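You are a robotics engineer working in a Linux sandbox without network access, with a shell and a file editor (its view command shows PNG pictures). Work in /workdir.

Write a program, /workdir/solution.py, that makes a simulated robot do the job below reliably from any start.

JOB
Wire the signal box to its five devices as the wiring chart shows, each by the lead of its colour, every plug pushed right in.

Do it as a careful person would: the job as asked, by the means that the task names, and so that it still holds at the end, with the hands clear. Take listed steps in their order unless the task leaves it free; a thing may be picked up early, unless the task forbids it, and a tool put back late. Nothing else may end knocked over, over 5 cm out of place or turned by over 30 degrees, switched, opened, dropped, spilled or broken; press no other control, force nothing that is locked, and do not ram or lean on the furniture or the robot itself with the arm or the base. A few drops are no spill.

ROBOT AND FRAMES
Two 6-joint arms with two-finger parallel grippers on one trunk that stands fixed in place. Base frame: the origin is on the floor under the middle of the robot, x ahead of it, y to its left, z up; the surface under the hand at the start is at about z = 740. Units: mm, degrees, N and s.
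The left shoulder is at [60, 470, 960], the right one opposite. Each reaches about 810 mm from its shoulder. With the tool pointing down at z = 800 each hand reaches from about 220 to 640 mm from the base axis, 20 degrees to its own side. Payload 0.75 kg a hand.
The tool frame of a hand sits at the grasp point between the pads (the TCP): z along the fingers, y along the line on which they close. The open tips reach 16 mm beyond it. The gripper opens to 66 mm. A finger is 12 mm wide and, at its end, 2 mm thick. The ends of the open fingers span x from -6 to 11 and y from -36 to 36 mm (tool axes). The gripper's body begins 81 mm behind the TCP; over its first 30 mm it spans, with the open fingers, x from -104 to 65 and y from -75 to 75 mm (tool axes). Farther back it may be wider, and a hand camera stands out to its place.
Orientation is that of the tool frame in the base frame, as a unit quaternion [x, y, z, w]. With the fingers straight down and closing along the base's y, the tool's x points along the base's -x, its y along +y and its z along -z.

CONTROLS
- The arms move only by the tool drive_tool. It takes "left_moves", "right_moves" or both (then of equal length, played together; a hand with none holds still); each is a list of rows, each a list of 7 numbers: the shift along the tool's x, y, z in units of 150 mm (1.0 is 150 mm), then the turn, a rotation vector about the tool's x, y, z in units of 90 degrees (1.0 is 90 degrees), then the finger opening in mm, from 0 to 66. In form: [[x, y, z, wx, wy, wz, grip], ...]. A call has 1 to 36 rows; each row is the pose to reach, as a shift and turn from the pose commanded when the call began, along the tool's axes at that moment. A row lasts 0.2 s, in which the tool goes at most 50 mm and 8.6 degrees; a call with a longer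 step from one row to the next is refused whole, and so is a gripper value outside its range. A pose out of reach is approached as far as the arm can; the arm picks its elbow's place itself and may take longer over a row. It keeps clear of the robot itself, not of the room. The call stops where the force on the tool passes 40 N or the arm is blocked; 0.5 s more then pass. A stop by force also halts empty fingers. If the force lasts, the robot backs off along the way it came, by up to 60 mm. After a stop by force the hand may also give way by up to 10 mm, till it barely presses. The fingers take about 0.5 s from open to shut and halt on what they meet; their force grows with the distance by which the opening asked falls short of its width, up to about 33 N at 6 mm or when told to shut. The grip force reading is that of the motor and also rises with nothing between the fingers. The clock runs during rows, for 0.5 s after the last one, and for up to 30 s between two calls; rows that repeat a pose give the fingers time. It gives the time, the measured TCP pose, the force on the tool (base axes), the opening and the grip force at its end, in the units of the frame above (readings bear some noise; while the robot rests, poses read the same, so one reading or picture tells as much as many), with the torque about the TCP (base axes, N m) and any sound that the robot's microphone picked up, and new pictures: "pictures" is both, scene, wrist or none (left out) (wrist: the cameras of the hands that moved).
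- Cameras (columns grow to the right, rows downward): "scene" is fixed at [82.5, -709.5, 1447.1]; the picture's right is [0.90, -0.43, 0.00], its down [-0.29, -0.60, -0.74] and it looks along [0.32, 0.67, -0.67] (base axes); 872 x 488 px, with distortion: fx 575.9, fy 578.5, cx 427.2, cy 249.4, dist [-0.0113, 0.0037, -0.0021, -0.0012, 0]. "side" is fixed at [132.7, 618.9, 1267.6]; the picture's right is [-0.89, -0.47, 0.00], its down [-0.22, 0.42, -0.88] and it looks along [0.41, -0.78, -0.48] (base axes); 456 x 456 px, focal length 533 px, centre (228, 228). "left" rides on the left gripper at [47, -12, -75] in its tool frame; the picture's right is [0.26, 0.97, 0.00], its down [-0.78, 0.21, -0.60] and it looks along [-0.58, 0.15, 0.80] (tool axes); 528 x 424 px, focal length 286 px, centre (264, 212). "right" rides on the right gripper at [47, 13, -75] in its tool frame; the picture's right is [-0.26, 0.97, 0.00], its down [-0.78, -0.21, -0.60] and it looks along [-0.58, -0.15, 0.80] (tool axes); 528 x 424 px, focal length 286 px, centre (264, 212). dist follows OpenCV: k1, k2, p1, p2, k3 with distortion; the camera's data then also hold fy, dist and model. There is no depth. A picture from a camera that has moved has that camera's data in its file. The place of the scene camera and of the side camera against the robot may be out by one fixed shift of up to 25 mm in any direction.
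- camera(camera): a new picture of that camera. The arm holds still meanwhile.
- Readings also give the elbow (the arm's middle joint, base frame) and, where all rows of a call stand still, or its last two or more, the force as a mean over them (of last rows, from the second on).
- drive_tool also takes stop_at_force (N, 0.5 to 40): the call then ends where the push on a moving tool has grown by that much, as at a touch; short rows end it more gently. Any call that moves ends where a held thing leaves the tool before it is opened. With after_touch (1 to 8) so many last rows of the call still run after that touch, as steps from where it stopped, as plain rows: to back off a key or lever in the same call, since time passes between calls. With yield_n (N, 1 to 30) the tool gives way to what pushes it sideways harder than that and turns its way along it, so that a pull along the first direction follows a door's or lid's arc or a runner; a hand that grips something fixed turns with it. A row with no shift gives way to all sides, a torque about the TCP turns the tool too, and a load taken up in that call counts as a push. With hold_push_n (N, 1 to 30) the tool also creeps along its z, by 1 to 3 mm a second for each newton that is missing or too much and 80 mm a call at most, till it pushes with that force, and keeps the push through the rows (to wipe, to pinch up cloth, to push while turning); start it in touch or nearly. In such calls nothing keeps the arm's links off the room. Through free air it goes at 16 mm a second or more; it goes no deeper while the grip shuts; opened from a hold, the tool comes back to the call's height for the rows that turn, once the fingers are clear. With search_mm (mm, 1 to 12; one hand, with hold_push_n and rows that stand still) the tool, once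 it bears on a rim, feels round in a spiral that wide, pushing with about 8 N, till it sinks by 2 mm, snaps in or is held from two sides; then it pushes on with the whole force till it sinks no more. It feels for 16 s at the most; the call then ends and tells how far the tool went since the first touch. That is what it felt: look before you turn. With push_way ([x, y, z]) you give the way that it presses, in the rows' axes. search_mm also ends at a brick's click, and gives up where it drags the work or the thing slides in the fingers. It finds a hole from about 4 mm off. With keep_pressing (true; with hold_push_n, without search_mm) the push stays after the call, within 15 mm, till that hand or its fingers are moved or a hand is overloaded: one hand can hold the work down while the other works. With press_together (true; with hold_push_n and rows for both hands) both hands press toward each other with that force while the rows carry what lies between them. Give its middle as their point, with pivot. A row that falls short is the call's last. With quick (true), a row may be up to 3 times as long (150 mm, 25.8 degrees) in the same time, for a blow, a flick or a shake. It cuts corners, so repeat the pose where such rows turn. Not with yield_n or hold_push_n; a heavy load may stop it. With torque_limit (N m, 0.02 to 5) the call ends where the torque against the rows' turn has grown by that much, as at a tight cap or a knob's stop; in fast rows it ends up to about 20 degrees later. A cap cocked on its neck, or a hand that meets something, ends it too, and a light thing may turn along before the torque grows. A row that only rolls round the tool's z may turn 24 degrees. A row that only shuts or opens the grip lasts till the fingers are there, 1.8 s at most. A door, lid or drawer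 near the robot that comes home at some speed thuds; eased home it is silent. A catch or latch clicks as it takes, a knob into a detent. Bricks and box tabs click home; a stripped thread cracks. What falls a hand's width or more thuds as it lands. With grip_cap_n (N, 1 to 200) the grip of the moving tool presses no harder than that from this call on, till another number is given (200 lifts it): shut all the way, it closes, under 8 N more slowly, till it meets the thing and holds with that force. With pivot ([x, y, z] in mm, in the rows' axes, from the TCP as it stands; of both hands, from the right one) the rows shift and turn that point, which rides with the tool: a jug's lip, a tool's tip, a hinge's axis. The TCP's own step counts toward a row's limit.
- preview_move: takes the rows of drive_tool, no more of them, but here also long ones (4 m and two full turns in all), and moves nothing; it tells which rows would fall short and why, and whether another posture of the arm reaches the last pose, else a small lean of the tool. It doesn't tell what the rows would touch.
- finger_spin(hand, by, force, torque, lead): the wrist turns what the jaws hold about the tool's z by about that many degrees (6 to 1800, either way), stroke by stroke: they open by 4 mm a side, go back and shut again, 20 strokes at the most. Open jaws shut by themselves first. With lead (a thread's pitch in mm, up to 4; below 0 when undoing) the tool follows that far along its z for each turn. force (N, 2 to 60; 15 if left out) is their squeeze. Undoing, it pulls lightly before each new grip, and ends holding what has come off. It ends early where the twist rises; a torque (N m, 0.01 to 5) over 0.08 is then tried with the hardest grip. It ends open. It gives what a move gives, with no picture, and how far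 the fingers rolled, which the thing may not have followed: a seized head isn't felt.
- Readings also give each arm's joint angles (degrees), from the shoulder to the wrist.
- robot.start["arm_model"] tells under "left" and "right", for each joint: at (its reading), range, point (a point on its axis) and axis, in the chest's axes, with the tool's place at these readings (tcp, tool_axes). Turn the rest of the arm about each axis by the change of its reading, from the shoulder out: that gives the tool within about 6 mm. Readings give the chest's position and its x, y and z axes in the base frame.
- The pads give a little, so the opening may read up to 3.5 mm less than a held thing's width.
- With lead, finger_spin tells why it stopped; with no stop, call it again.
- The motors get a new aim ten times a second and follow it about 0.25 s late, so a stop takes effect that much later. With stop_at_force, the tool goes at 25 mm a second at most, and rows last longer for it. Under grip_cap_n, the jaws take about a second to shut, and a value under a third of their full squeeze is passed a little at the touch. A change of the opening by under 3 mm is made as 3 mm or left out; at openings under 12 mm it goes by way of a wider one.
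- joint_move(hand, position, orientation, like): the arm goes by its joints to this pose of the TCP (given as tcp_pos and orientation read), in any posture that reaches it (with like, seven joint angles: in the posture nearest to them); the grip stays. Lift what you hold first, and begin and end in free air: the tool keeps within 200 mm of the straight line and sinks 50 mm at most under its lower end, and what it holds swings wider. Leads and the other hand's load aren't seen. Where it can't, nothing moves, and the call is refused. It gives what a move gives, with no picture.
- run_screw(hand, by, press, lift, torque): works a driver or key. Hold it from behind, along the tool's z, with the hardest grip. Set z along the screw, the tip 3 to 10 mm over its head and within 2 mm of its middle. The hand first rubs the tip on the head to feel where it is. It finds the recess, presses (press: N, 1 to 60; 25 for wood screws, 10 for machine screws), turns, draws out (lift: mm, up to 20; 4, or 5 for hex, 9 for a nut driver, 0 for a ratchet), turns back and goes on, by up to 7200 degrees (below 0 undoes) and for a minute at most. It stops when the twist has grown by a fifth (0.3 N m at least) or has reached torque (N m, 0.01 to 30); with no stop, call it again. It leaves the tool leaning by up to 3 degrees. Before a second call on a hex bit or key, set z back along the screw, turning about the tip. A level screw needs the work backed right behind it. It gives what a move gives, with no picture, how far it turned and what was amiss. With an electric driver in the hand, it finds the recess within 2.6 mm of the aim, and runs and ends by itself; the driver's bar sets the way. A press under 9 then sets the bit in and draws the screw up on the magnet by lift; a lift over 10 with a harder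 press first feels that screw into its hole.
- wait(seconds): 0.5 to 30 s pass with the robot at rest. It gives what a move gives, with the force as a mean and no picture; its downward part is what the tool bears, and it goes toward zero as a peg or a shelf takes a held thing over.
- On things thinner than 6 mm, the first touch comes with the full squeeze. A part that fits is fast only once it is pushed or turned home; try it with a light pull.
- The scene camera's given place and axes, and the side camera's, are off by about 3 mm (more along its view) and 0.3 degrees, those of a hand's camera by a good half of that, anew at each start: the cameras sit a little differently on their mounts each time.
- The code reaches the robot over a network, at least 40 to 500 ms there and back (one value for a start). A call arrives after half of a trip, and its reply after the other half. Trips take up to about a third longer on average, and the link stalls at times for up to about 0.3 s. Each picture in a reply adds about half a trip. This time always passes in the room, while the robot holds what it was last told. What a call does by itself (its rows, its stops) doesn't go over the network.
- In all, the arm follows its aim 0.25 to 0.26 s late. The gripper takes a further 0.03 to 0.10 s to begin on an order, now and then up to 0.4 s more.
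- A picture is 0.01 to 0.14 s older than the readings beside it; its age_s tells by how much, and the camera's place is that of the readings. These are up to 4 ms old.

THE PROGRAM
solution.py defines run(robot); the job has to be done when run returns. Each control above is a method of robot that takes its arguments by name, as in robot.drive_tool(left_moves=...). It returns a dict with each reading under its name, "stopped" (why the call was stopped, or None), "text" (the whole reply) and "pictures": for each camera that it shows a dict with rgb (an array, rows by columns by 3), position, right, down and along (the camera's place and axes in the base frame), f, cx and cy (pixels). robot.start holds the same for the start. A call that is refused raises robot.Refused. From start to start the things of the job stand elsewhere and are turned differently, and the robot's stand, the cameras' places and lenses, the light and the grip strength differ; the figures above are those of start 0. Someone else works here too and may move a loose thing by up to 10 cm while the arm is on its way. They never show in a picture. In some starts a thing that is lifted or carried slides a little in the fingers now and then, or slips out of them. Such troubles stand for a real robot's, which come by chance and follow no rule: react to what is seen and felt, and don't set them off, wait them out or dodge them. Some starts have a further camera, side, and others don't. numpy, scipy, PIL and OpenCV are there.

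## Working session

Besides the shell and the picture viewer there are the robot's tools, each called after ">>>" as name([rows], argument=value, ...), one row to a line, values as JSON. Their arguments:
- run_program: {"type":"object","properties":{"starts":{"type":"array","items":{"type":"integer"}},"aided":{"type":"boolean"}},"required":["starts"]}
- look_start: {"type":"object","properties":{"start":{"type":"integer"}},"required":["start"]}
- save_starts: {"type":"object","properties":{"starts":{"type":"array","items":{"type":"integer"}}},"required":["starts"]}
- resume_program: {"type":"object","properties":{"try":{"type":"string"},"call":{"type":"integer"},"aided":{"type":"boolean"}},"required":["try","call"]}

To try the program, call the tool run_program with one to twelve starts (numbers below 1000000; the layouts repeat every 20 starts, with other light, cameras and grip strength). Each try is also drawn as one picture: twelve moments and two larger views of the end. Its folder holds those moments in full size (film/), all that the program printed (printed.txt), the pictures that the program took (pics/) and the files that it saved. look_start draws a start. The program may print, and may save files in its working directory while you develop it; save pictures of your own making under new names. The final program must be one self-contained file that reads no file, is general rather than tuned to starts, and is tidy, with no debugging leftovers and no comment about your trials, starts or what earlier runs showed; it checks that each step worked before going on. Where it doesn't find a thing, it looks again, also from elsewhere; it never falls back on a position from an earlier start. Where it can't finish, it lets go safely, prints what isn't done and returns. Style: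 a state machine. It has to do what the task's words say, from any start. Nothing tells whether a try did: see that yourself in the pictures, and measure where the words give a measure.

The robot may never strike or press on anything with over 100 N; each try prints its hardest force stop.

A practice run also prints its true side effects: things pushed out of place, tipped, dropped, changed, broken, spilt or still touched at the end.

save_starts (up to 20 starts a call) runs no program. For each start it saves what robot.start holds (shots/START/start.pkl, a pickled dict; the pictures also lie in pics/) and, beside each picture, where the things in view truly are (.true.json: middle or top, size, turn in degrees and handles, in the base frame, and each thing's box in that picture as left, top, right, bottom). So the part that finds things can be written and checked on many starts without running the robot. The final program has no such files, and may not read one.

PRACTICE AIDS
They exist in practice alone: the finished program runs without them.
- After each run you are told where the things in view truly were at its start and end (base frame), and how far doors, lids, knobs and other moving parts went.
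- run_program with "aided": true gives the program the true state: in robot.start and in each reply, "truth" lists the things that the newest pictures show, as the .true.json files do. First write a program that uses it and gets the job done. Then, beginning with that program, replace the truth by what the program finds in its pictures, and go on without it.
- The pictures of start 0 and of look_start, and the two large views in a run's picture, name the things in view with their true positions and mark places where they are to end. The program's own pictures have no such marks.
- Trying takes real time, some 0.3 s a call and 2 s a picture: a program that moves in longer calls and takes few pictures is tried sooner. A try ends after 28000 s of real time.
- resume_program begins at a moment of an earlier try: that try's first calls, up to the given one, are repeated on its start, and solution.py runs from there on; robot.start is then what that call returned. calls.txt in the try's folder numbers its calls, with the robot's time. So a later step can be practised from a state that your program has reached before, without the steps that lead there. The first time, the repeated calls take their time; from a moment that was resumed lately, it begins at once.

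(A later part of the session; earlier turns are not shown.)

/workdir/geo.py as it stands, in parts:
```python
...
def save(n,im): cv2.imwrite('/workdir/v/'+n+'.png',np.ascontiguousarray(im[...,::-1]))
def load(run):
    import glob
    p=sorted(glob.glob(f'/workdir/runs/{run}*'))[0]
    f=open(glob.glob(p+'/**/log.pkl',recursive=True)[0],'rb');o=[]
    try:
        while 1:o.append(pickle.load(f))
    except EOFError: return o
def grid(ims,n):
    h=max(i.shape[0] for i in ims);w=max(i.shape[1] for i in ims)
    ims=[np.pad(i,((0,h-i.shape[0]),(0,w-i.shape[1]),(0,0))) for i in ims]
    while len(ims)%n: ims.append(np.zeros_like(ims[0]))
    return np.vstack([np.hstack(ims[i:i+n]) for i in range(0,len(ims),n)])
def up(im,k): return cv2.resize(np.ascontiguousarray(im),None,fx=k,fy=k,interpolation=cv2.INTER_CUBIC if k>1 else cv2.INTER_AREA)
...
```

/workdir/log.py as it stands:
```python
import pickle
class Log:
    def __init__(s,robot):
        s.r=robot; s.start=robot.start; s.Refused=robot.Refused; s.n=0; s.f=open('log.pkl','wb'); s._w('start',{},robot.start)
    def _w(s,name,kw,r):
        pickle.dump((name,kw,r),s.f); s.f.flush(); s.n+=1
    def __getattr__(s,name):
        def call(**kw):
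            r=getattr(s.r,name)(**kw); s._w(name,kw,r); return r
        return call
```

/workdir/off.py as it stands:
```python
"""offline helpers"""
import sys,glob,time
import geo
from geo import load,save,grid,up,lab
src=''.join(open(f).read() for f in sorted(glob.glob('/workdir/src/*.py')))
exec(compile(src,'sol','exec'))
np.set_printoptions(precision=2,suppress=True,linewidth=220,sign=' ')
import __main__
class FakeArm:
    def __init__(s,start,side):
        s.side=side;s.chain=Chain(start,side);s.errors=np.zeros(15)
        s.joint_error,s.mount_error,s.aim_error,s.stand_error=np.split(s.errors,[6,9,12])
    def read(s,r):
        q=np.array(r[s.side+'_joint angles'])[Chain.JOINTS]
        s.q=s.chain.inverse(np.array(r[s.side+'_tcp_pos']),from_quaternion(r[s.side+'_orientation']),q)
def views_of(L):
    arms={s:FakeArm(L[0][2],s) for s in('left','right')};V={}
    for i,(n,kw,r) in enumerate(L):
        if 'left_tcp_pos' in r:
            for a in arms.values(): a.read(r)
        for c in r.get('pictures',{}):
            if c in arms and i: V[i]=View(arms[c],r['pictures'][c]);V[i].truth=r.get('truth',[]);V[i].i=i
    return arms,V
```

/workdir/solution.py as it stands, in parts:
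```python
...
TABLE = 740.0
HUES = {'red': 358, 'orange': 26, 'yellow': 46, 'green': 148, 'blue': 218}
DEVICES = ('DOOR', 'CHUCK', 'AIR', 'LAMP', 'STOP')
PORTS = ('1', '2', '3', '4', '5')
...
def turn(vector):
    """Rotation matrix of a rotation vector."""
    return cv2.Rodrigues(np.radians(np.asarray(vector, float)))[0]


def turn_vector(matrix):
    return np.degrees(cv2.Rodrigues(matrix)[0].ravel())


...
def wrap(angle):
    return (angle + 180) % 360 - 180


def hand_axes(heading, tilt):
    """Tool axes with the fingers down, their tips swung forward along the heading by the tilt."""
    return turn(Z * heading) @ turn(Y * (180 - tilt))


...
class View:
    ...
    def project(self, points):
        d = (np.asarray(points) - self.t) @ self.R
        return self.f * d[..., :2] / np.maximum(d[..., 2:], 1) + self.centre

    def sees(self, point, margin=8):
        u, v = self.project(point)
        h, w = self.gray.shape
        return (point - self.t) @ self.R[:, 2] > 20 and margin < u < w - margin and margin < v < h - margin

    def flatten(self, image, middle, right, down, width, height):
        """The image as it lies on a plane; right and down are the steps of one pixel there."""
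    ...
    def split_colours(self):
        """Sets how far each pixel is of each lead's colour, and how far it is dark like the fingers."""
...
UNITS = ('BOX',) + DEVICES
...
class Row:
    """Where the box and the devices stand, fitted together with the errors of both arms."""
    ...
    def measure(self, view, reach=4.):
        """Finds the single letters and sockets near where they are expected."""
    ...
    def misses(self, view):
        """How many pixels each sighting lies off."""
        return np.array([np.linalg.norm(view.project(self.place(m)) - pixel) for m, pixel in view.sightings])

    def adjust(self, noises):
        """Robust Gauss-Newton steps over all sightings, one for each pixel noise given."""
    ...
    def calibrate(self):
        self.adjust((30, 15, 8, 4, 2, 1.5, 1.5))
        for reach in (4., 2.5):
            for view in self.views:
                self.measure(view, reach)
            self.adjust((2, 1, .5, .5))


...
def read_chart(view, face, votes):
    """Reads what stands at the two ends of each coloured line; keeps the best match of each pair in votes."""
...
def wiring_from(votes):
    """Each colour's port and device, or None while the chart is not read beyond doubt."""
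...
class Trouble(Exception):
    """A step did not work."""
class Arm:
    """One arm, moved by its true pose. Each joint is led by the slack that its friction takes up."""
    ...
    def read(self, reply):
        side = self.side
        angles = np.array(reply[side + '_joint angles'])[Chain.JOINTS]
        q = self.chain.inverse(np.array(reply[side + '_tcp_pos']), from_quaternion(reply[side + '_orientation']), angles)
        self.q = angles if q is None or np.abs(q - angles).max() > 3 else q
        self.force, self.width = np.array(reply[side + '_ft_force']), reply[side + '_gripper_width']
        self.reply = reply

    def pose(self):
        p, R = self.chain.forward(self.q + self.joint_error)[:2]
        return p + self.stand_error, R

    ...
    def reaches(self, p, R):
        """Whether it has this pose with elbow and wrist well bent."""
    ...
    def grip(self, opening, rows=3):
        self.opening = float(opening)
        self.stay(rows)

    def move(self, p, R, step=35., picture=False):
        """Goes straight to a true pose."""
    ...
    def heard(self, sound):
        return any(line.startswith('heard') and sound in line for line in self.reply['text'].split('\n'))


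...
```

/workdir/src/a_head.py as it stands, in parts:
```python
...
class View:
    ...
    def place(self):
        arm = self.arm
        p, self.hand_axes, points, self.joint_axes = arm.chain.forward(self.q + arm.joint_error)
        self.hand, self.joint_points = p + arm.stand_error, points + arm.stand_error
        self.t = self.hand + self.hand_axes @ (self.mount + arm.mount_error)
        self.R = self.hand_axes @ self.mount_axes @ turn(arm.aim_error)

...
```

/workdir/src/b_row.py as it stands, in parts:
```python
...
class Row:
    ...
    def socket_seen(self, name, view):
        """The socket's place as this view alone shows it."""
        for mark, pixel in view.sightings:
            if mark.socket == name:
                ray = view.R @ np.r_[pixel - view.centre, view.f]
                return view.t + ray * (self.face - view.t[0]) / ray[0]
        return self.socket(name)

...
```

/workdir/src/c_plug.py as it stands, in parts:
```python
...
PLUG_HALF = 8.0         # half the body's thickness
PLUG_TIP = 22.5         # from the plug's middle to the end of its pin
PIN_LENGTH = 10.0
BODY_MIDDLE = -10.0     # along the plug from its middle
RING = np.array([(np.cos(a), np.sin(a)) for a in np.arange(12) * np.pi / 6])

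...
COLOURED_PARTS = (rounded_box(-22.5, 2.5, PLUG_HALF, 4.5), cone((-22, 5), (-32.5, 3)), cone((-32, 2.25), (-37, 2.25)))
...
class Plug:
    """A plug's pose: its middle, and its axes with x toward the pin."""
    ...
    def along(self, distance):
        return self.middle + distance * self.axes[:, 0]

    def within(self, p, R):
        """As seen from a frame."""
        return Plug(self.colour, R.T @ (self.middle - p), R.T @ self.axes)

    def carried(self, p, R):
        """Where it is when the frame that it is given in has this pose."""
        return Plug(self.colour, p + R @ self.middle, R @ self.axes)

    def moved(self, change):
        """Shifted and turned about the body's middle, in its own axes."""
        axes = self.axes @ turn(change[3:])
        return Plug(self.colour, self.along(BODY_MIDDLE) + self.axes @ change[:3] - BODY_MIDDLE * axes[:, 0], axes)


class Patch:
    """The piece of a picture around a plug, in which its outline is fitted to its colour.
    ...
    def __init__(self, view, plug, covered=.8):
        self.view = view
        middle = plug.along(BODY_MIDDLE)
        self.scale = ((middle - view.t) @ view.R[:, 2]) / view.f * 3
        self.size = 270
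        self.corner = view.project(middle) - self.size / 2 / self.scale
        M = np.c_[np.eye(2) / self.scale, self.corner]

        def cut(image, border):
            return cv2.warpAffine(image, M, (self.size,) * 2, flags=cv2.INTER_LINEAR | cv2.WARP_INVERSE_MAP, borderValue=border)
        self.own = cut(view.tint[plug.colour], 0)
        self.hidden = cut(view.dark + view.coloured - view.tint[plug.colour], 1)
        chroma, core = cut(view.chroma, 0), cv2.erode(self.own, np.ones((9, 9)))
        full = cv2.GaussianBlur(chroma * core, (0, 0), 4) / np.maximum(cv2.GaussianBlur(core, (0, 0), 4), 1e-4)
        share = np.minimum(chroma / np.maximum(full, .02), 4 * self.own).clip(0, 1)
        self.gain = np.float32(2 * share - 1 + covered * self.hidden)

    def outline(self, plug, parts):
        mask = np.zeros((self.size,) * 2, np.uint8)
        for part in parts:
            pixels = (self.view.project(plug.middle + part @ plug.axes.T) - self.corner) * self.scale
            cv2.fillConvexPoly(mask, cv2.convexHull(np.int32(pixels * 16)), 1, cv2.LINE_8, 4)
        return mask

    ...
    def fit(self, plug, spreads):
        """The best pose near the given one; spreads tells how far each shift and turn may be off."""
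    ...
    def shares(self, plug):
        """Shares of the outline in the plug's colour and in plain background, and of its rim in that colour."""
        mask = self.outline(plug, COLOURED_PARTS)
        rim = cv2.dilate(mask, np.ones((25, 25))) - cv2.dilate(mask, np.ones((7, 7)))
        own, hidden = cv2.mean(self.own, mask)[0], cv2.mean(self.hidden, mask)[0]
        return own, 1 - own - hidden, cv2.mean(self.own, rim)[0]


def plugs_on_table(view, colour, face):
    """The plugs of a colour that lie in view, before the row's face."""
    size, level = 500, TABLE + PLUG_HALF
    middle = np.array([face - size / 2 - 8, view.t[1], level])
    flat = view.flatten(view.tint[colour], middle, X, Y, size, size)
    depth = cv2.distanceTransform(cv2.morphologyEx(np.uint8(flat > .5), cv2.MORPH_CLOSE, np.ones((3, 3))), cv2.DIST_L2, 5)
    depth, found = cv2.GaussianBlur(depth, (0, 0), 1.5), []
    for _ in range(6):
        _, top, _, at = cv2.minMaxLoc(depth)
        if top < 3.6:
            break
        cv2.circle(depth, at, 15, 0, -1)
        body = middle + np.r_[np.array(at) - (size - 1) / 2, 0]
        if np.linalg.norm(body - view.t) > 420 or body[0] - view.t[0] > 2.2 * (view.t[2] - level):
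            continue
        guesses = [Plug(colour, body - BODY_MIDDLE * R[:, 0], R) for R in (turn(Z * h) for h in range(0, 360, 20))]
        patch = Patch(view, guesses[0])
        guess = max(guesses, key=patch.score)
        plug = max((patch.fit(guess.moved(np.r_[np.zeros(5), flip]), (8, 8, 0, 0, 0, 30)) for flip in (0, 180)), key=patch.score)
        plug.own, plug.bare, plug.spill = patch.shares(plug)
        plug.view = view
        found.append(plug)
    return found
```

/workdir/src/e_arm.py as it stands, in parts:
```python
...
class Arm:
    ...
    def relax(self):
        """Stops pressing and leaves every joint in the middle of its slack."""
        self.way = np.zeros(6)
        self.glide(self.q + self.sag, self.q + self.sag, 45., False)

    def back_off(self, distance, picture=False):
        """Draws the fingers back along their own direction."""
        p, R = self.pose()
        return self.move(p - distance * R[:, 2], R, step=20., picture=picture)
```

View /workdir/v/z.png

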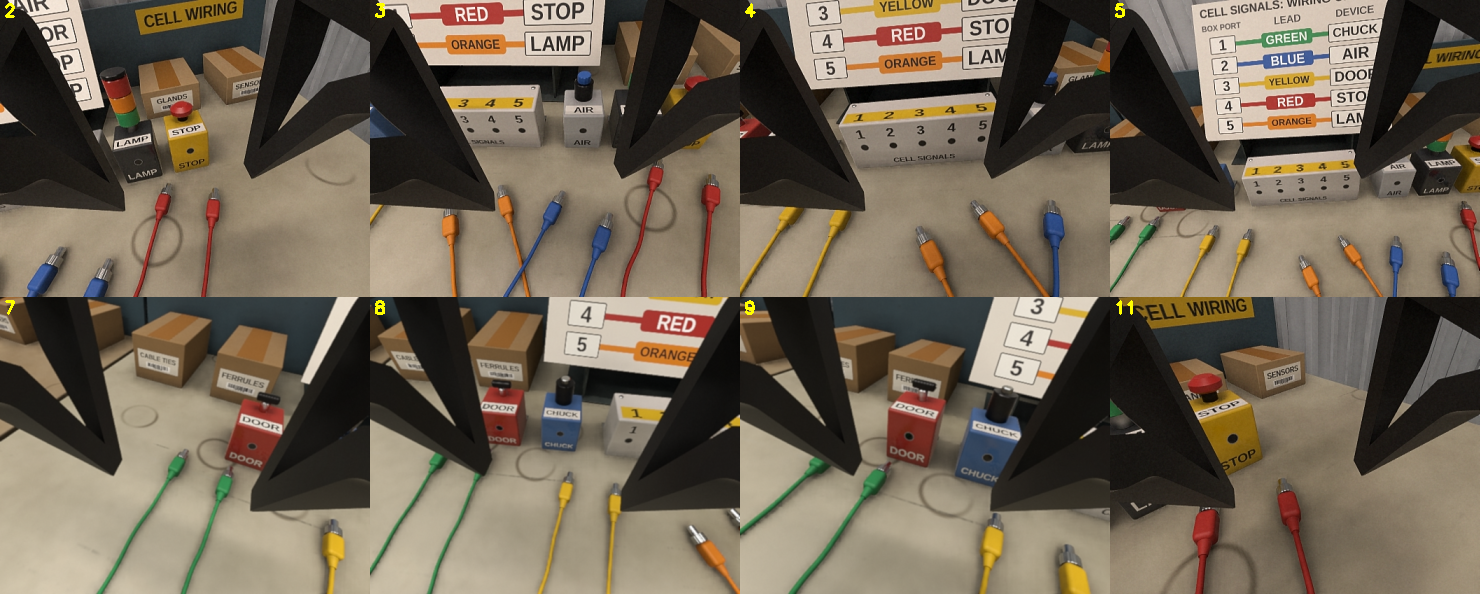

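```bash
cd /workdir && python - <<'E'
s=open('src/c_plug.py').read()
s=s.replace("""        self.hidden = cut(view.dark""","""        self.coloured = cut(view.coloured, 0)
        self.hidden = cut(view.dark""")
s=s.replace("""        return own, 1 - own - hidden, cv2.mean(self.own, rim)[0]
""","""        return own, 1 - own - hidden, cv2.mean(self.own, rim)[0]

    def crowding(self, plug, where):
        \"\"\"How much of either finger's landing place, at this distance along the plug, is taken by leads.\"\"\"
        free = 1 - cv2.dilate(self.outline(plug, COLOURED_PARTS), np.ones((7, 7)))
        zones = (np.array([(where + x - .3 * z, side * y, z) for x in (-7, 7) for y in (8, 16) for z in (-5, 7)])
                 for side in (-1, 1))
        return max(cv2.mean(self.coloured, free * self.outline(plug, [zone]))[0] for zone in zones)
""")
s=s.replace("""        plug.view = view
        found.append(plug)
    return found
""","""        plug.crowding = {where: patch.crowding(plug, where) for where in HOLDS}
        plug.range = np.linalg.norm(plug.middle - view.t)
        found.append(plug)
    return found


class Bench:
    \"\"\"What lies loose on the table, as last seen.\"\"\"
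    MIDDLE, STEP, SIZE = np.array([380, -120, TABLE + 3]), 2., (181, 501)

    def __init__(self):
        self.plugs = []
        self.leads = np.zeros(self.SIZE[::-1], bool)

    def note(self, view, face, colours, seated):
        \"\"\"Takes in a view; only plugs of the given colours are looked for.\"\"\"
        def flat(image):
            return view.flatten(image, self.MIDDLE, self.STEP * X, self.STEP * Y, *self.SIZE)
        self.leads = np.where(flat(1 - view.dark) > .7, flat(view.coloured) > .3, self.leads)
        self.plugs = [p for p in self.plugs if p.colour in colours
                      and not (view.sees(p.along(BODY_MIDDLE), 20) and Patch(view, p).shares(p)[1] > .6)]
        for plug in (p for colour in colours for p in plugs_on_table(view, colour, face)):
            plug.sure = plug.own > .6 and plug.bare < .27 and plug.spill < .2
            pixel = view.project(plug.along(BODY_MIDDLE))
            if not (plug.sure or plug.own > .25 and plug.bare < .15) or any(
                    np.linalg.norm(view.project(s.along(BODY_MIDDLE)) - pixel) < 16 * view.f / plug.range
                    for s in seated if s.colour == plug.colour):
                continue
            plug.view = view
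            twins = [p for p in self.plugs if p.colour == plug.colour
                     and np.linalg.norm(p.along(BODY_MIDDLE) - plug.along(BODY_MIDDLE)) < 14]
            if not any(p.sure > plug.sure or p.view is view and p.own > plug.own for p in twins):
                self.plugs = [p for p in self.plugs if p not in twins] + [plug]

    def spots(self, plug, face):
        \"\"\"Places to lay the plug, the free and near ones first.\"\"\"
        def cell(point):
            return np.round((point - self.MIDDLE)[..., :2] / self.STEP + (np.array(self.SIZE) - 1) / 2).astype(int)
        free = np.uint8(~self.leads)
        for other in self.plugs:
            cv2.line(free, cell(other.along(-20)).tolist(), cell(other.along(18)).tolist(), 0, 8)
        room = cv2.distanceTransform(free, cv2.DIST_L2, 5) * self.STEP
        spots = np.array([(x, y, TABLE + PLUG_HALF) for x in np.arange(350, face - 85, 10) for y in range(-520, 280, 10)])
        least = np.min([room[tuple(cell(spots + X * along).T[::-1])] for along in (-25, -10, 5, 20)], axis=0)
        return spots[np.argsort(np.linalg.norm(spots - plug.middle, axis=1) - 15 * np.minimum(least, 28))]
""")
s=s.replace("RING = np","HOLDS = (-9.5, -31., 7.5, -45.)     # where to grip it: body, boot, nut, cable\nRING = np",1)
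open('src/c_plug.py','w').write(s)
E
cat > src/f_job.py <<'E'
# ------------------------------------------------------------------ the job

OUTLOOKS = {  # x, y, z, heading and tilt of the hand
    'left': [(400, 200, 900, 0, 10), (400, 60, 930, -15, 5), (430, 110, 860, -5, 20)],
    'right': [(400, -420, 900, 0, 10), (400, -270, 930, 15, 5), (400, -130, 890, 10, 15), (370, -130, 1000, -3, 22)]}
CHART_OUTLOOKS = [(480, -160, 1100, 0, 40), (370, -130, 1000, 12, 22), (370, -160, 1000, -15, 22), (420, -100, 1050, 0, 30)]
RESTS = {'left': (330, 330, 1000, 0, 10), 'right': (330, -420, 1000, 0, 10)}
FINGER_REACH = 18.5     # of the closed tips below the grasp point
HAND_CORNERS = np.array([(x, side * y, z) for x, y, z in ((-104, 25, -81), (65, 25, -81), (0, 75, -81), (-6, 16, 18))
                         for side in (-1, 1)])
TRIES = 8
PROBES = sorted((1.3 * np.array([0, .87 * i, j + i % 2 / 2]) for i in range(-3, 4) for j in range(-4, 5)),
                key=lambda offset: np.hypot(1.3 * offset[1], offset[2]))


def grasp_pose(plug, tilt, where=HOLDS[0]):
    R = hand_axes(plug.heading, tilt)
    return plug.along(where) + R[:, 2] * (FINGER_REACH - PLUG_HALF) / R[2, 2], R


def outlook_pose(outlook):
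    return np.array(outlook[:3], float), hand_axes(*outlook[3:])


class Job:
    """The state machine: each state does one step, checks it and returns the next state."""

    def __init__(self, robot):
        self.robot = robot
        self.arms = [Arm(robot, 'left'), Arm(robot, 'right')]
        self.row, self.bench = Row(self.arms), Bench()
        self.wanted, self.seated = {}, set()        # the colour for each socket; the sockets that are done
        self.count = Counter()
        self.arm = self.arms[0]                     # the arm at work; the other one rests
        self.plug = self.socket = self.spot = self.tilt = self.where = self.held = self.hole = None

    def run(self):
        state = self.survey
        while state:
            try:
                state = state()
            except (Trouble, self.robot.Refused):
                state = self.recover if self.again('trouble', 40) else None
        self.finish()

    # ---- helpers

    def again(self, what, limit):
        """Counts a try; tells whether it is within the limit."""
        self.count[what] += 1
        return self.count[what] <= limit

    def use(self, arm):
        if arm is not self.arm:
            self.arm.move(*outlook_pose(RESTS[self.arm.side]))
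            self.arm = arm

    def look(self, p, R):
        self.arm.opening = WIDE
        view = self.arm.move(p, R, picture=True)
        view.split_colours()
        return view

    def study(self, view):
        """Improves the calibration and the knowledge of the table by a view."""
        self.row.measure(view)
        self.row.adjust((1, .5))
        self.bench.note(view, self.row.face, {self.wanted[s] for s in self.open_sockets()},
                        [self.home(s) for s in self.wanted])

    def open_sockets(self):
        return [s for s in self.wanted if s not in self.seated]

    def home(self, socket):
        """The plug as it sits when right in."""
        return Plug(self.wanted[socket], self.row.socket(socket) - X * (PLUG_TIP - PIN_LENGTH), np.eye(3))

    def arm_near(self, point):
        return min(self.arms, key=lambda arm: abs(arm.chain.points[1, 1] - point[1]))

    def clear_of_row(self, p, R):
        """Whether the hand keeps off the housings, their knobs and the lamp's tower."""
        x, y, z = (p + HAND_CORNERS @ R.T - [self.row.face, self.row.y['LAMP'], TABLE]).T
        return np.all((x < -3) | (x < 22) & (z > 86) | (z > np.where(np.abs(y) < 55, 163, 116)))

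    def tilt_for(self, arm, plugs, where=HOLDS[0]):
        """A tilt at which the arm can hold a plug in all these poses, or None."""
        for tilt in (20, 24, 13, 30, 5):
            poses = [grasp_pose(plug, tilt, where) for plug in plugs]
            if all(self.clear_of_row(p, R) and arm.reaches(p, R) and arm.reaches(p - 80 * R[:, 2], R) for p, R in poses):
                return tilt
        return None

    def overhangs(self, socket, point):
        """Whether a plug in the socket is in the way of fingers at the point."""
        return point[0] > self.row.face - 70 and abs(point[1] - self.row.socket(socket)[1]) < 48

    def hindered(self, plug, where=HOLDS[0]):
        """Whether leads or other plugs are in the way of the fingers."""
        fingers = [plug.along(where) + side * 13 * plug.axes[:, 1] for side in (-1, 1)]
        return (plug.crowding[where] > .07 or any(self.overhangs(s, plug.along(where)) for s in self.seated)
                or any(np.linalg.norm(other.along(along) - finger) < 10 for other in self.bench.plugs
                       if other is not plug and other.sure for along in (7, 17) for finger in fingers))

    def cost(self, plug, socket):
        """Short ways come first, and those that leave the other plugs free."""
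        def relayed(plug, socket):
            return self.tilt_for(self.arm_near(self.row.socket(socket)), [plug]) is None
        others = [p for p in self.bench.plugs if p is not plug and p.sure]
        mates = [(p, s) for p in others for s in self.open_sockets() if s != socket and p.colour == self.wanted[s] == plug.colour]
        return (np.linalg.norm(plug.middle - self.row.socket(socket)) + 120 * self.count[socket] + 400 * (not plug.sure)
                + 150 * (relayed(plug, socket) + any(relayed(*mate) for mate in mates)) + 200 * self.hindered(plug)
                + 300 * sum(self.overhangs(socket, p.along(HOLDS[0])) for p in others))

    def holding(self):
        return self.arm.opening == SHUT and self.arm.width > (12 if self.where == HOLDS[0] else 1)

    def check_hold(self):
        if not self.holding():
            raise Trouble('the plug has slipped out')

    def steer(self, tip, force=0, **options):
        """Brings the pin's end to a place with the plug square to the row, pushing it on with a force."""
        R = self.held.axes.T
        return self.arm.move(tip - R @ self.held.along(PLUG_TIP), R, press=(force * X, tip) if force else None, **options)

    def tip(self):
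        """The pin's end, counted from the socket's mouth."""
        return self.held.carried(*self.arm.pose()).along(PLUG_TIP) - self.hole

    def gap(self, socket, view):
        """How far the plug stands out of the socket; None if none is seen there."""
        home = self.home(socket)
        patch = Patch(view, home, covered=0)
        plug = patch.fit(home, (5, 1, .5, 0, 1, 3))
        return home.middle[0] - plug.middle[0] if patch.shares(plug)[0] > .75 else None

    # ---- states

    def survey(self):
        """Finds the box and the devices and calibrates both arms on them."""
        if not self.again('survey', 4):
            return None
        shift = (self.count['survey'] - 1) * np.array([-12, 20 * (-1) ** self.count['survey'], 10, 0, 0])
        for arm in self.arms:
            self.use(arm)
            for outlook in OUTLOOKS[arm.side]:
                self.row.search(self.look(*outlook_pose(outlook + shift)))
        if not self.row.y:
            return self.survey
        self.row.calibrate()
        if len(self.row.y) < len(UNITS):
            for view in self.row.views:
                self.row.search(view, calibrated=True)
            self.row.calibrate()
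        fitting = [sum((self.row.misses(v) < 1.5).sum() for v in self.row.views if v.arm is arm) for arm in self.arms]
        if len(self.row.y) < len(UNITS) or min(fitting) < 15:
            return self.survey
        for view in self.row.views:
            self.bench.note(view, self.row.face, set(HUES), [])
        return self.learn_wiring

    def learn_wiring(self):
        """Reads the chart, from further places if need be."""
        votes, view = {}, self.row.views[-1]
        for outlook in CHART_OUTLOOKS + [None]:
            read_chart(view, self.row.face, votes)
            wiring = wiring_from(votes)
            if wiring:
                self.wanted = {socket: colour for colour, sockets in wiring.items() for socket in sockets}
                return self.choose
            view = outlook and self.look(*outlook_pose(outlook))
        return None

    def choose(self):
        """Picks the next plug and its socket."""
        sockets = [s for s in self.open_sockets() if self.count[s] < TRIES]
        pairs = [(p, s) for p in self.bench.plugs for s in sockets if p.colour == self.wanted[s]]
        if not pairs:
            return self.search if sockets and self.again('search', 6) else self.inspect
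        self.plug, self.socket = min(pairs, key=lambda pair: self.cost(*pair))
        return self.approach

    def search(self):
        """Looks over the table for the plugs that are missing, from other places each time."""
        missing = [s for s in self.open_sockets() if self.count[s] < TRIES]
        middle = np.mean([self.row.socket(s)[1] for s in self.wanted if self.wanted[s] == self.wanted[missing[0]]])
        x, z, heading = [(350, 930, 0), (420, 880, 20), (300, 900, -20)][(self.count['search'] - 1) % 3]
        for y in sorted(range(-520, 300, 115), key=lambda y: abs(y - middle)):
            self.use(self.arm_near((x, y)))
            self.study(self.look(*outlook_pose((x, y, z, heading, 5))))
            if any(p.sure and p.colour == self.wanted[s] for p in self.bench.plugs for s in missing):
                break
        return self.choose

    def approach(self):
        """Takes a close look at the plug."""
        plug, owner = self.plug, self.arm_near(self.row.socket(self.socket))
        options = ((arm, where, self.tilt_for(arm, [plug], where))
                   for where in HOLDS for arm in sorted(self.arms, key=lambda arm: arm is not owner))
        arm, where, tilt = next((option for option in options if option[2]), (None,) * 3)
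        if arm is None or not self.again((self.socket, 'looks'), 3 * TRIES):
            self.bench.plugs.remove(plug)
            self.count[self.socket] += 1
            return self.choose
        self.use(arm)
        p, R = grasp_pose(plug, tilt, where)
        view = self.look(p - 85 * R[:, 2], R)
        self.study(view)
        self.bench.plugs = [p for p in self.bench.plugs if p is not plug or p.view is view]
        seen = [p for p in self.bench.plugs if p.colour == plug.colour and p.view is view and p.sure
                and np.linalg.norm(p.middle - plug.middle) < 25 and abs(wrap(p.heading - plug.heading)) < 30]
        if not seen:
            return self.choose
        self.plug = min(seen, key=lambda p: np.linalg.norm(p.middle - plug.middle))
        return self.plan

    def plan(self):
        """Decides between taking the plug to its socket and laying it at a better place first."""
        arm, plug, home = self.arm, self.plug, self.home(self.socket)
        owner, patient = self.arm_near(home.middle), self.count[self.socket, 'shifts'] < 3
        self.where, self.spot = HOLDS[0], None
        self.tilt = self.tilt_for(arm, [plug, home]) if arm is owner else None
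        if self.tilt and not (patient and self.hindered(plug)):
            return self.grasp
        self.count[self.socket, 'shifts'] += 1
        for where in sorted(HOLDS, key=lambda where: self.hindered(plug, where)):
            if not self.tilt_for(arm, [plug], where):
                continue
            for spot in self.bench.spots(plug, self.row.face):
                laid = Plug(plug.colour, spot, np.eye(3))
                self.tilt = self.tilt_for(arm, [laid, plug], where)
                if self.tilt and self.tilt_for(owner, [laid, home]):
                    self.where, self.spot = where, laid
                    return self.grasp
        self.count[self.socket] += 1
        return self.choose

    def grasp(self):
        """Sets the fingers down astride the plug and closes them."""
        arm, plug = self.arm, self.plug
        on_table = plug in self.bench.plugs
        p, R = grasp_pose(plug, self.tilt, self.where)
        arm.opening = NARROW
        for back in (45, 28, 18, 4):
            arm.move(p - back * R[:, 2], R, step=15.)
        arm.move(p, R, press=(-5 * Z, p) if on_table else None)
        height = arm.pose()[0][2] - p[2]
        if height < 8:
            arm.grip(SHUT)
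        if not self.holding() or arm.width > (16.8 if self.spot is None else 24):
            self.count[self.socket] += 1
            return self.let_go
        p, R = arm.pose()
        middle = plug.middle + R[:, 1] * ((p - plug.along(self.where)) @ R[:, 1])
        self.held = Plug(plug.colour, middle, turn(Z * np.degrees(np.arctan2(-R[0, 1], R[1, 1])))).within(p, R)
        if not on_table:
            self.hole = self.row.socket(self.socket)
            return self.push
        self.bench.plugs.remove(plug)
        if self.where != HOLDS[0]:
            arm.move(p + 3 * Z, R)
            arm.move(p + 3 * Z - 35 * plug.axes[:, 0], R, step=10.)
        arm.back_off(70)
        self.check_hold()
        return self.carry if self.spot is None else self.lay_down

    def lay_down(self):
        """Lays the plug on the chosen spot."""
        R = self.held.axes.T
        p = self.spot.middle - R @ self.held.middle
        for height in (65, 20, 6):
            self.arm.move(p + height * Z, R, step=25.)
        self.arm.move(p, R, press=(-2 * Z, p))
        self.arm.grip(NARROW)
        self.arm.relax()
        self.arm.back_off(45)
        self.study(self.look(p - 110 * R[:, 2], R))
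        return self.choose

    def let_go(self):
        """Opens the fingers, rises and looks at what lies there."""
        self.arm.grip(NARROW)
        self.arm.relax()
        self.arm.back_off(50)
        p, R = self.arm.pose()
        self.study(self.look(p - 50 * R[:, 2], R))
        return self.choose

    def carry(self):
        """Brings the plug before its socket, over the leads already plugged."""
        self.count[self.socket] += 1
        self.count['aims'] = 0
        self.steer(self.row.socket(self.socket) + (-40, 0, 35), step=25.)
        self.check_hold()
        return self.aim

    def aim(self):
        """Measures the plug in the fingers and the socket in one picture."""
        self.count['aims'] += 1
        view = self.steer(self.row.socket(self.socket) - 26 * X, step=15., picture=True)
        self.check_hold()
        view.split_colours()
        self.row.measure(view)
        self.row.adjust((1, .5))
        self.hole = self.row.socket_seen(self.socket, view)
        expected = self.held.carried(view.hand, view.hand_axes)
        patch = Patch(view, expected, covered=0)
        plug = patch.fit(expected, (3, 2, 1, 0, 2, 4))
        if self.count['aims'] > 1 or np.linalg.norm(plug.middle - expected.middle) > 3:
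            plug = patch.fit(plug, (6, 2, 4, 0, 6, 4))
        self.held = plug.within(view.hand, view.hand_axes)
        gripped = view.hand + view.hand_axes[:, 2] * (FINGER_REACH - PLUG_HALF) - plug.along(HOLDS[0])
        if patch.shares(plug)[0] < .8 or np.linalg.norm(gripped) > 8 or self.count['aims'] > 3:
            return self.put_aside
        return self.feel

    def feel(self):
        """Tries the pin at the socket, and around it if it meets the face."""
        for offset in PROBES[:5 * self.count['aims'] ** 2]:
            for depth in (-15, -9, -4, 3):
                self.steer(self.hole + offset + depth * X, step=6.)
            self.check_hold()
            for force in (6, 11):
                self.steer(self.hole + offset + (self.tip()[0] + 1) * X, force)
                if self.tip()[0] > 4:
                    return self.push
        return self.aim

    def push(self):
        """Pushes the plug along its axis, harder by steps, until it snaps home."""
        line, snapped = self.tip() * (Y + Z), self.arm.heard('snap')
        try:
            for force in (12, 16, 20, 23, 26, 29):
                if snapped:
                    break
                self.steer(self.hole + line + (self.tip()[0] + 1) * X, force)
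                snapped = self.arm.heard('snap')
        except Trouble:
            pass
        return self.release

    def release(self):
        """Lets go of the plug and looks whether it is right in."""
        self.arm.relax()
        self.arm.grip(NARROW)
        self.arm.back_off(45)
        p, R = grasp_pose(self.home(self.socket), self.tilt)
        view = self.look(p - 80 * R[:, 2] - 15 * X, R)
        self.study(view)
        return self.judge(self.socket, view) or self.choose

    def judge(self, socket, view):
        """Notes whether the socket is done; returns the state that pushes again if its plug stands out."""
        gap = self.gap(socket, view)
        self.seated.discard(socket)
        if gap is not None and gap < 2:
            self.seated.add(socket)
        elif gap is not None and self.again((socket, 'pushes'), 4):
            self.plug = self.home(socket).moved(np.r_[-gap, np.zeros(5)])
            self.socket, self.where, self.spot = socket, HOLDS[0], None
            self.tilt = self.tilt_for(self.arm, [self.plug]) or 24
            return self.grasp
        return None

    def put_aside(self):
        """Takes the plug away from the row to lay it down."""
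        p, R = self.arm.pose()
        self.arm.move(p - X * max(0, p[0] - self.row.face + 70), R, step=10.)
        self.arm.move(np.r_[self.arm.pose()[0][:2], max(p[2], TABLE + 85)], R)
        plug = self.held.carried(*self.arm.pose())
        laid = (Plug(plug.colour, spot, np.eye(3)) for spot in self.bench.spots(plug, self.row.face))
        R = self.held.axes.T
        self.spot = next((p for p in laid if self.arm.reaches(p.middle - R @ self.held.middle, R)), None)
        return self.lay_down if self.spot else self.let_go

    def recover(self):
        """Frees the hand after a step that went wrong."""
        self.arm.relax()
        if not self.wanted:
            self.arm.back_off(40)
            return self.survey
        if self.holding() and self.held and self.again(('aside', self.socket, self.count[self.socket]), 1):
            return self.put_aside
        return self.let_go

    def inspect(self):
        """Looks once more at every plug, since later leads may have pulled at it."""
        if not self.again('inspect', 5):
            return None
        done = set(self.seated)
        unseen = sorted(done, key=lambda s: self.row.socket(s)[1], reverse=self.arm is self.arms[0])
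        while unseen:
            first = self.row.socket(unseen[0])
            self.use(self.arm_near(first))
            group = [s for s in unseen if abs(self.row.socket(s)[1] - first[1]) < 85 and self.arm_near(self.row.socket(s)) is self.arm]
            view = self.look(np.mean([self.row.socket(s) for s in group], axis=0) + (-100, 0, 95), hand_axes(0, 15))
            self.row.measure(view)
            self.row.adjust((1, .5))
            for socket in group:
                gap = self.gap(socket, view)
                if gap is None or gap > 2:
                    p, R = grasp_pose(self.home(socket), 24)
                    close = self.look(p - 80 * R[:, 2] - 15 * X, R)
                    self.study(close)
                    state = self.judge(socket, close)
                    if state:
                        return state
                unseen.remove(socket)
        return None if self.seated == done else self.choose

    def finish(self):
        """Clears the hands and tells what is not done."""
        try:
            self.arm.grip(WIDE if self.arm.opening else NARROW)
            self.arm.back_off(30)
            self.arm.move(*outlook_pose(RESTS[self.arm.side]))
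        except (Trouble, self.robot.Refused) as trouble:
            print('The hand could not go back to its rest: %s' % trouble)
        if not self.wanted:
            print('Not done: nothing is wired, as the box, the devices or the chart could not be made out.')
        for socket in self.open_sockets():
            print('Not done: the %s lead is not plugged into %s.' % (self.wanted[socket], socket))


def run(robot):
    Job(robot).run()
E
cat > dev.py <<'E'


# ---- development tracing
import time as _time, traceback as _tb
np.set_printoptions(precision=1, suppress=True, linewidth=200, sign=' ')
TRACE = []
def _wrap_state(name):
    f = getattr(Job, name)
    def g(self, *a):
        n0, t0 = self.robot.n, _time.process_time()
        try:
            r = f(self, *a)
        except Exception as e:
            print('%3d %s TROUBLE %r' % (self.robot.n - 1, name, e))
            if not isinstance(e, Trouble): print(_tb.format_exc())
            raise
        a = self.arm; x = ''
        if name == 'survey': x = '%s %s %s' % (self.row.face, {k: round(float(v), 1) for k, v in self.row.y.items()}, [(p.colour[0], *np.int32(p.middle[:2]).tolist(), int(p.heading), int(p.sure)) for p in self.bench.plugs])
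        if name == 'learn_wiring': x = str(self.wanted)
        if name in ('choose', 'approach') and self.plug and r is not None and r.__name__ in ('approach', 'plan'): x = '%s->%s %s %.0f own %.2f bare %.2f spill %.2f crowd %s' % (self.plug.colour, self.socket, self.plug.middle[:2], self.plug.heading, self.plug.own, self.plug.bare, self.plug.spill, np.array(list(self.plug.crowding.values())) * 100)
        if name == 'plan': x = 'tilt %s where %s spot %s' % (self.tilt, self.where, self.spot and self.spot.middle)
        if name == 'grasp': x = 'w %.1f' % a.width
        if name == 'aim': x = 'hole %s held %s %s' % (self.hole - self.row.socket(self.socket), self.held.middle, turn_vector(hand_axes(0, self.tilt) @ self.held.axes))
        if name in ('feel', 'push'): x = 'tip %s F %s snap %s' % (self.tip(), a.force, a.heard('snap'))
        print('%3d %s %-8s %2d calls %4.1fs > %s  %s' % (self.robot.n - 1, a.side[0], name, self.robot.n - n0, _time.process_time() - t0, r and r.__name__, x))
        return r
    g.__name__ = name
    setattr(Job, name, g)
for _n in 'survey learn_wiring choose search approach plan grasp lay_down let_go carry aim feel push release put_aside recover inspect'.split():
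    _wrap_state(_n)
_gap = Job.gap
def _g(self, s, v):
    r = _gap(self, s, v); print('      gap', s, r if r is None else round(r, 1)); return r
Job.gap = _g
_move = Arm.move
def _m(self, p, R, press=None, step=35., picture=False):
    p0 = self.pose()[0]
    r = _move(self, p, R, press, step, picture); at, Ra = self.pose()
    TRACE.append(dict(n=self.robot.n - 1, side=self.side, p0=p0, p=p, e=at - p, er=turn_vector(Ra @ R.T), F=self.force, press=press and press[0], way=self.way.copy(), sag=self.sag.copy(), q=self.q, snap=self.heard('snap'), w=self.width,
                      tip=JOB.tip() if JOB.held is not None and JOB.hole is not None else None, socket=JOB.socket, errors=self.errors.copy(), face=JOB.row.face))
    return r
Arm.move = _m
def run(robot):
    global JOB
    JOB = Job(Log(robot))
    try: JOB.run()
    finally:
        pickle.dump(TRACE, open('trace.pkl', 'wb')); print('END', sorted(JOB.seated), dict(JOB.count))
E
cat > mk.sh <<'E'
#!/bin/sh
cd /workdir; if [ "$1" = final ]; then cat src/*.py > solution.py; else cat src/*.py log.py dev.py $1 > solution.py; fi; python -m py_compile solution.py && wc -l solution.py
E
chmod +x mk.sh; ./mk.sh; python -m pyflakes solution.py 2>&1 | head
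```

```text
1212 solution.py
python3.13: No module named pyflakes
```

>>> run_program(starts=[0,1,14], aided=true)

```text
start 0: the program ran to its end; ended at 67 s after 15 calls; force stops 0; side effects: none; picture: runs/011_start0/film.png
truly, at the start (base frame, mm): green lead middle [378.0, 211.0, 743.0]; green plug middle [511.0, 234.0, 748.0], turned -94.0 degrees; green plug middle [506.0, 168.0, 748.0], turned -94.0 degrees; yellow lead middle [345.0, 32.0, 743.0]; yellow plug middle [479.0, 43.0, 748.0], turned -100.0 degrees; yellow plug middle [468.0, -22.0, 748.0], turned -100.0 degrees; blue lead middle [311.0, -230.0, 746.0]; blue plug middle [444.0, -255.0, 748.0], turned -113.0 degrees; blue plug middle [417.0, -314.0, 748.0], turned -113.0 degrees; orange lead middle [316.0, -207.0, 744.0]; orange plug middle [421.0, -122.0, 748.0], turned -65.0 degrees; orange plug middle [449.0, -186.0, 748.0], turned -64.0 degrees; red lead middle [367.0, -372.0, 743.0]; red plug middle [500.0, -392.0, 748.0], turned -113.0 degrees; red plug middle [475.0, -453.0, 748.0], turned -113.0 degrees
truly, at the end (base frame, mm): green lead middle [378.0, 211.0, 743.0]; green plug middle [511.0, 234.0, 748.0], turned -94.0 degrees; green plug middle [506.0, 168.0, 748.0], turned -94.0 degrees; yellow lead middle [345.0, 32.0, 743.0]; yellow plug middle [479.0, 43.0, 748.0], turned -100.0 degrees; yellow plug middle [468.0, -22.0, 748.0], turned -100.0 degrees; blue lead middle [311.0, -230.0, 746.0]; blue plug middle [444.0, -255.0, 748.0], turned -113.0 degrees; blue plug middle [417.0, -314.0, 748.0], turned -113.0 degrees; orange lead middle [316.0, -207.0, 744.0]; orange plug middle [421.0, -122.0, 748.0], turned -65.0 degrees; orange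 plug middle [449.0, -186.0, 748.0], turned -64.0 degrees; red lead middle [367.0, -372.0, 743.0]; red plug middle [500.0, -392.0, 748.0], turned -113.0 degrees; red plug middle [475.0, -453.0, 748.0], turned -113.0 degrees
  8 r survey    8 calls 15.4s > learn_wiring  546.0353472830242 {'DOOR': 147.3, 'CHUCK': 57.3, 'LAMP': -364.2, 'STOP': -439.7, 'BOX': -119.1, 'AIR': -289.4} [('g', 511, 231, -3, 1), ('g', 507, 165, -3, 1), ('r', 475, -452, -22, 1), ('r', 501, -391, -23, 1), ('y', 480, 43, -9, 1), ('y', 469, -21, -9, 1), ('o', 422, -120, 25, 1), ('o', 450, -185, 25, 1), ('b', 445, -254, -22, 1), ('b', 417, -312, -23, 1)]
 12 r learn_wiring  4 calls 19.8s > None  {}
Not done: nothing is wired, as the box, the devices or the chart could not be made out.
END [] {'survey': 1}

start 1: the program ran to its end; ended at 67 s after 15 calls; force stops 0; side effects: none; picture: runs/011_start1/film.png
truly, at the start (base frame, mm): green lead middle [291.0, 161.0, 743.0]; green plug middle [425.0, 168.0, 748.0], turned -101.0 degrees; green plug middle [412.0, 103.0, 748.0], turned -101.0 degrees; yellow lead middle [343.0, 80.0, 743.0]; yellow plug middle [481.0, 72.0, 748.0], turned -115.0 degrees; yellow plug middle [453.0, 13.0, 748.0], turned -115.0 degrees; blue lead middle [354.0, -278.0, 743.0]; blue plug middle [487.0, -263.0, 748.0], turned -97.0 degrees; blue plug middle [479.0, -328.0, 748.0], turned -97.0 degrees; orange lead middle [335.0, -155.0, 743.0]; orange plug middle [433.0, -63.0, 748.0], turned -61.0 degrees; orange plug middle [465.0, -121.0, 748.0], turned -61.0 degrees; red lead middle [322.0, -398.0, 743.0]; red plug middle [454.0, -371.0, 748.0], turned -93.0 degrees; red plug middle [451.0, -437.0, 748.0], turned -93.0 degrees
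truly, at the end (base frame, mm): green lead middle [291.0, 161.0, 743.0]; green plug middle [425.0, 168.0, 748.0], turned -101.0 degrees; green plug middle [412.0, 103.0, 748.0], turned -101.0 degrees; yellow lead middle [343.0, 80.0, 743.0]; yellow plug middle [481.0, 72.0, 748.0], turned -115.0 degrees; yellow plug middle [453.0, 13.0, 748.0], turned -115.0 degrees; blue lead middle [354.0, -278.0, 743.0]; blue plug middle [487.0, -263.0, 748.0], turned -97.0 degrees; blue plug middle [479.0, -328.0, 748.0], turned -97.0 degrees; orange lead middle [335.0, -155.0, 743.0]; orange plug middle [433.0, -63.0, 748.0], turned -61.0 degrees; orange plug middle [465.0, -121.0, 748.0], turned -61.0 degrees; red lead middle [322.0, -398.0, 743.0]; red plug middle [454.0, -371.0, 748.0], turned -93.0 degrees; red plug middle [451.0, -437.0, 748.0], turned -93.0 degrees
  8 r survey    8 calls 15.6s > learn_wiring  540.3356826351427 {'DOOR': 150.4, 'CHUCK': 60.4, 'LAMP': -365.1, 'STOP': -440.2, 'AIR': -290.0, 'BOX': -119.7} [('g', 408, 103, -10, 1), ('g', 420, 168, -11, 1), ('y', 476, 72, -24, 1), ('r', 446, -437, -3, 1), ('r', 449, -370, -2, 1), ('o', 428, -62, 29, 1), ('y', 448, 12, -25, 1), ('o', 460, -120, 28, 1), ('b', 474, -328, -7, 1), ('b', 483, -262, -7, 1)]
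 12 r learn_wiring  4 calls 19.7s > None  {}
Not done: nothing is wired, as the box, the devices or the chart could not be made out.
END [] {'survey': 1}

start 14: the program ran to its end; ended at 68 s after 15 calls; force stops 0; side effects: none; picture: runs/011_start14/film.png
truly, at the start (base frame, mm): green lead middle [347.0, 127.0, 743.0]; green plug middle [466.0, 189.0, 748.0], turned -77.0 degrees; green plug middle [481.0, 124.0, 748.0], turned -77.0 degrees; yellow lead middle [306.0, 26.0, 743.0]; yellow plug middle [432.0, 75.0, 748.0], turned -83.0 degrees; yellow plug middle [440.0, 9.0, 748.0], turned -83.0 degrees; blue lead middle [293.0, -250.0, 743.0]; blue plug middle [426.0, -232.0, 748.0], turned -97.0 degrees; blue plug middle [418.0, -298.0, 748.0], turned -97.0 degrees; orange lead middle [312.0, -136.0, 743.0]; orange plug middle [439.0, -91.0, 748.0], turned -85.0 degrees; orange plug middle [445.0, -157.0, 748.0], turned -85.0 degrees; red lead middle [336.0, -365.0, 743.0]; red plug middle [470.0, -350.0, 748.0], turned -98.0 degrees; red plug middle [461.0, -416.0, 748.0], turned -98.0 degrees; wiring chart middle [764.0, -123.0, 908.0], turned -96.0 degrees
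truly, at the end (base frame, mm): green lead middle [347.0, 127.0, 743.0]; green plug middle [466.0, 189.0, 748.0], turned -77.0 degrees; green plug middle [481.0, 124.0, 748.0], turned -77.0 degrees; yellow lead middle [306.0, 26.0, 743.0]; yellow plug middle [432.0, 75.0, 748.0], turned -83.0 degrees; yellow plug middle [440.0, 9.0, 748.0], turned -83.0 degrees; blue lead middle [293.0, -250.0, 743.0]; blue plug middle [426.0, -232.0, 748.0], turned -97.0 degrees; blue plug middle [418.0, -298.0, 748.0], turned -97.0 degrees; orange lead middle [312.0, -136.0, 743.0]; orange plug middle [439.0, -91.0, 748.0], turned -85.0 degrees; orange plug middle [445.0, -157.0, 748.0], turned -85.0 degrees; red lead middle [336.0, -365.0, 743.0]; red plug middle [470.0, -350.0, 748.0], turned -98.0 degrees; red plug middle [461.0, -416.0, 748.0], turned -98.0 degrees
  8 r survey    8 calls 15.0s > learn_wiring  537.7929413636922 {'DOOR': 150.2, 'CHUCK': 60.2, 'LAMP': -364.7, 'STOP': -439.6, 'AIR': -289.9, 'BOX': -120.0} [('y', 424, 75, 7, 1), ('g', 459, 189, 13, 1), ('g', 474, 124, 12, 1), ('r', 454, -416, -7, 1), ('o', 431, -91, 5, 1), ('y', 432, 9, 6, 1), ('b', 411, -298, -6, 1), ('b', 419, -233, -7, 1), ('r', 463, -350, -8, 1), ('o', 438, -157, 6, 1)]
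 12 r learn_wiring  4 calls 18.6s > None  {}
Not done: nothing is wired, as the box, the devices or the chart could not be made out.
END [] {'survey': 1}
```

```bash
cd /workdir && cat > c2.py <<'E'
from off import *
import pickle,os
ims=[]
for run in sys.argv[1:]:
    L=load(run);arms,V=views_of(L);ids=sorted(V)
    if not os.path.exists(f'/tmp/{run}.cal'):
        row=Row([arms['left'],arms['right']])
        for i in ids[:7]: row.search(V[i])
        row.calibrate();pickle.dump(({s:a.errors for s,a in arms.items()},row.face,row.y),open(f'/tmp/{run}.cal','wb'))
    e,face,ys=pickle.load(open(f'/tmp/{run}.cal','rb'))
    for s in arms: arms[s].errors[:]=e[s]
    for i in ids[6:9]:
        v=V[i];v.place();v.split_colours();votes={};t=time.time();read_chart(v,face,votes)
        print(run,i,wiring_from(votes),round(time.time()-t,1));print(np.array([[votes.get((c,n),0) for n in PORTS+DEVICES] for c in HUES])) if i==ids[6] else 0
        middle = np.array([face + 210, v.t[1], TABLE + 160]);down = turn(Y * 30) @ -Z
        ims+=[up(v.flatten(v.rgb,middle,-Y,down,900,500),.55)]
save('z',grid(ims,3))
E
python c2.py 011_start0 011_start14; grep -h -A12 '"wiring chart"' shots/*/pics/000_scene.true.json | tr -d ' \n' | sed 's/"name"/\n/g' | grep chart | cut -c1-130
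```

```text
011_start0 8 None 4.7
[[ 0.54  0.4   0.42  0.38  0.4   0.5   0.32  0.49  0.42  0.87]
 [ 0.55  0.44  0.41  0.45  0.47  0.38  0.32  0.62  0.89  0.46]
 [ 0.62  0.48  0.57  0.47  0.6   0.94  0.43  0.58  0.4   0.47]
 [ 0.95  0.6   0.7   0.76  0.53  0.58  0.88  0.5   0.36  0.42]
 [ 0.57  0.81  0.53  0.6   0.54  0.4   0.3   0.92  0.49  0.45]]
011_start0 9 None 3.4
011_start0 10 None 5.4
011_start14 8 None 3.7
[[ 0.47  0.6   0.43  0.48  0.39  0.49  0.3   0.5   0.44  0.92]
 [ 0.49  0.41  0.37  0.55  0.37  0.36  0.3   0.64  0.95  0.44]
 [ 0.47  0.37  0.33  0.4   0.36  0.9   0.53  0.63  0.48  0.5 ]
 [ 0.92  0.59  0.7   0.76  0.52  0.56  0.88  0.54  0.42  0.41]
 [ 0.47  0.41  0.5   0.45  0.41  0.4   0.32  0.92  0.51  0.44]]
011_start14 9 None 3.6
011_start14 10 None 5.6
:"wiringchart","centre":[766.0,-130.0,908.0],"size":[420.0,190.0,336.0],"yaw":-93.0,"tilt":0,"foot_top_z":[740.0,1076.0],"box":[55
:"wiringchart","centre":[764.0,-123.0,908.0],"size":[420.0,190.0,336.0],"yaw":-96.0,"tilt":0,"foot_top_z":[740.0,1076.0],"box":[21
:"wiringchart","centre":[753.0,-106.0,908.0],"size":[420.0,190.0,336.0],"yaw":-89.0,"tilt":0,"foot_top_z":[740.0,1076.0],"box":[11
:"wiringchart","centre":[754.0,-142.0,908.0],"size":[420.0,190.0,336.0],"yaw":-95.0,"tilt":0,"foot_top_z":[740.0,1076.0],"box":[53
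:"wiringchart","centre":[746.0,-106.0,908.0],"size":[420.0,190.0,336.0],"yaw":-89.0,"tilt":0,"foot_top_z":[740.0,1076.0],"box":[53
:"wiringchart","centre":[762.0,-132.0,908.0],"size":[420.0,190.0,336.0],"yaw":-91.0,"tilt":0,"foot_top_z":[740.0,1076.0],"box":[10
:"wiringchart","centre":[768.0,-139.0,908.0],"size":[420.0,190.0,336.0],"yaw":-83.0,"tilt":0,"foot_top_z":[740.0,1076.0],"box":[52
```

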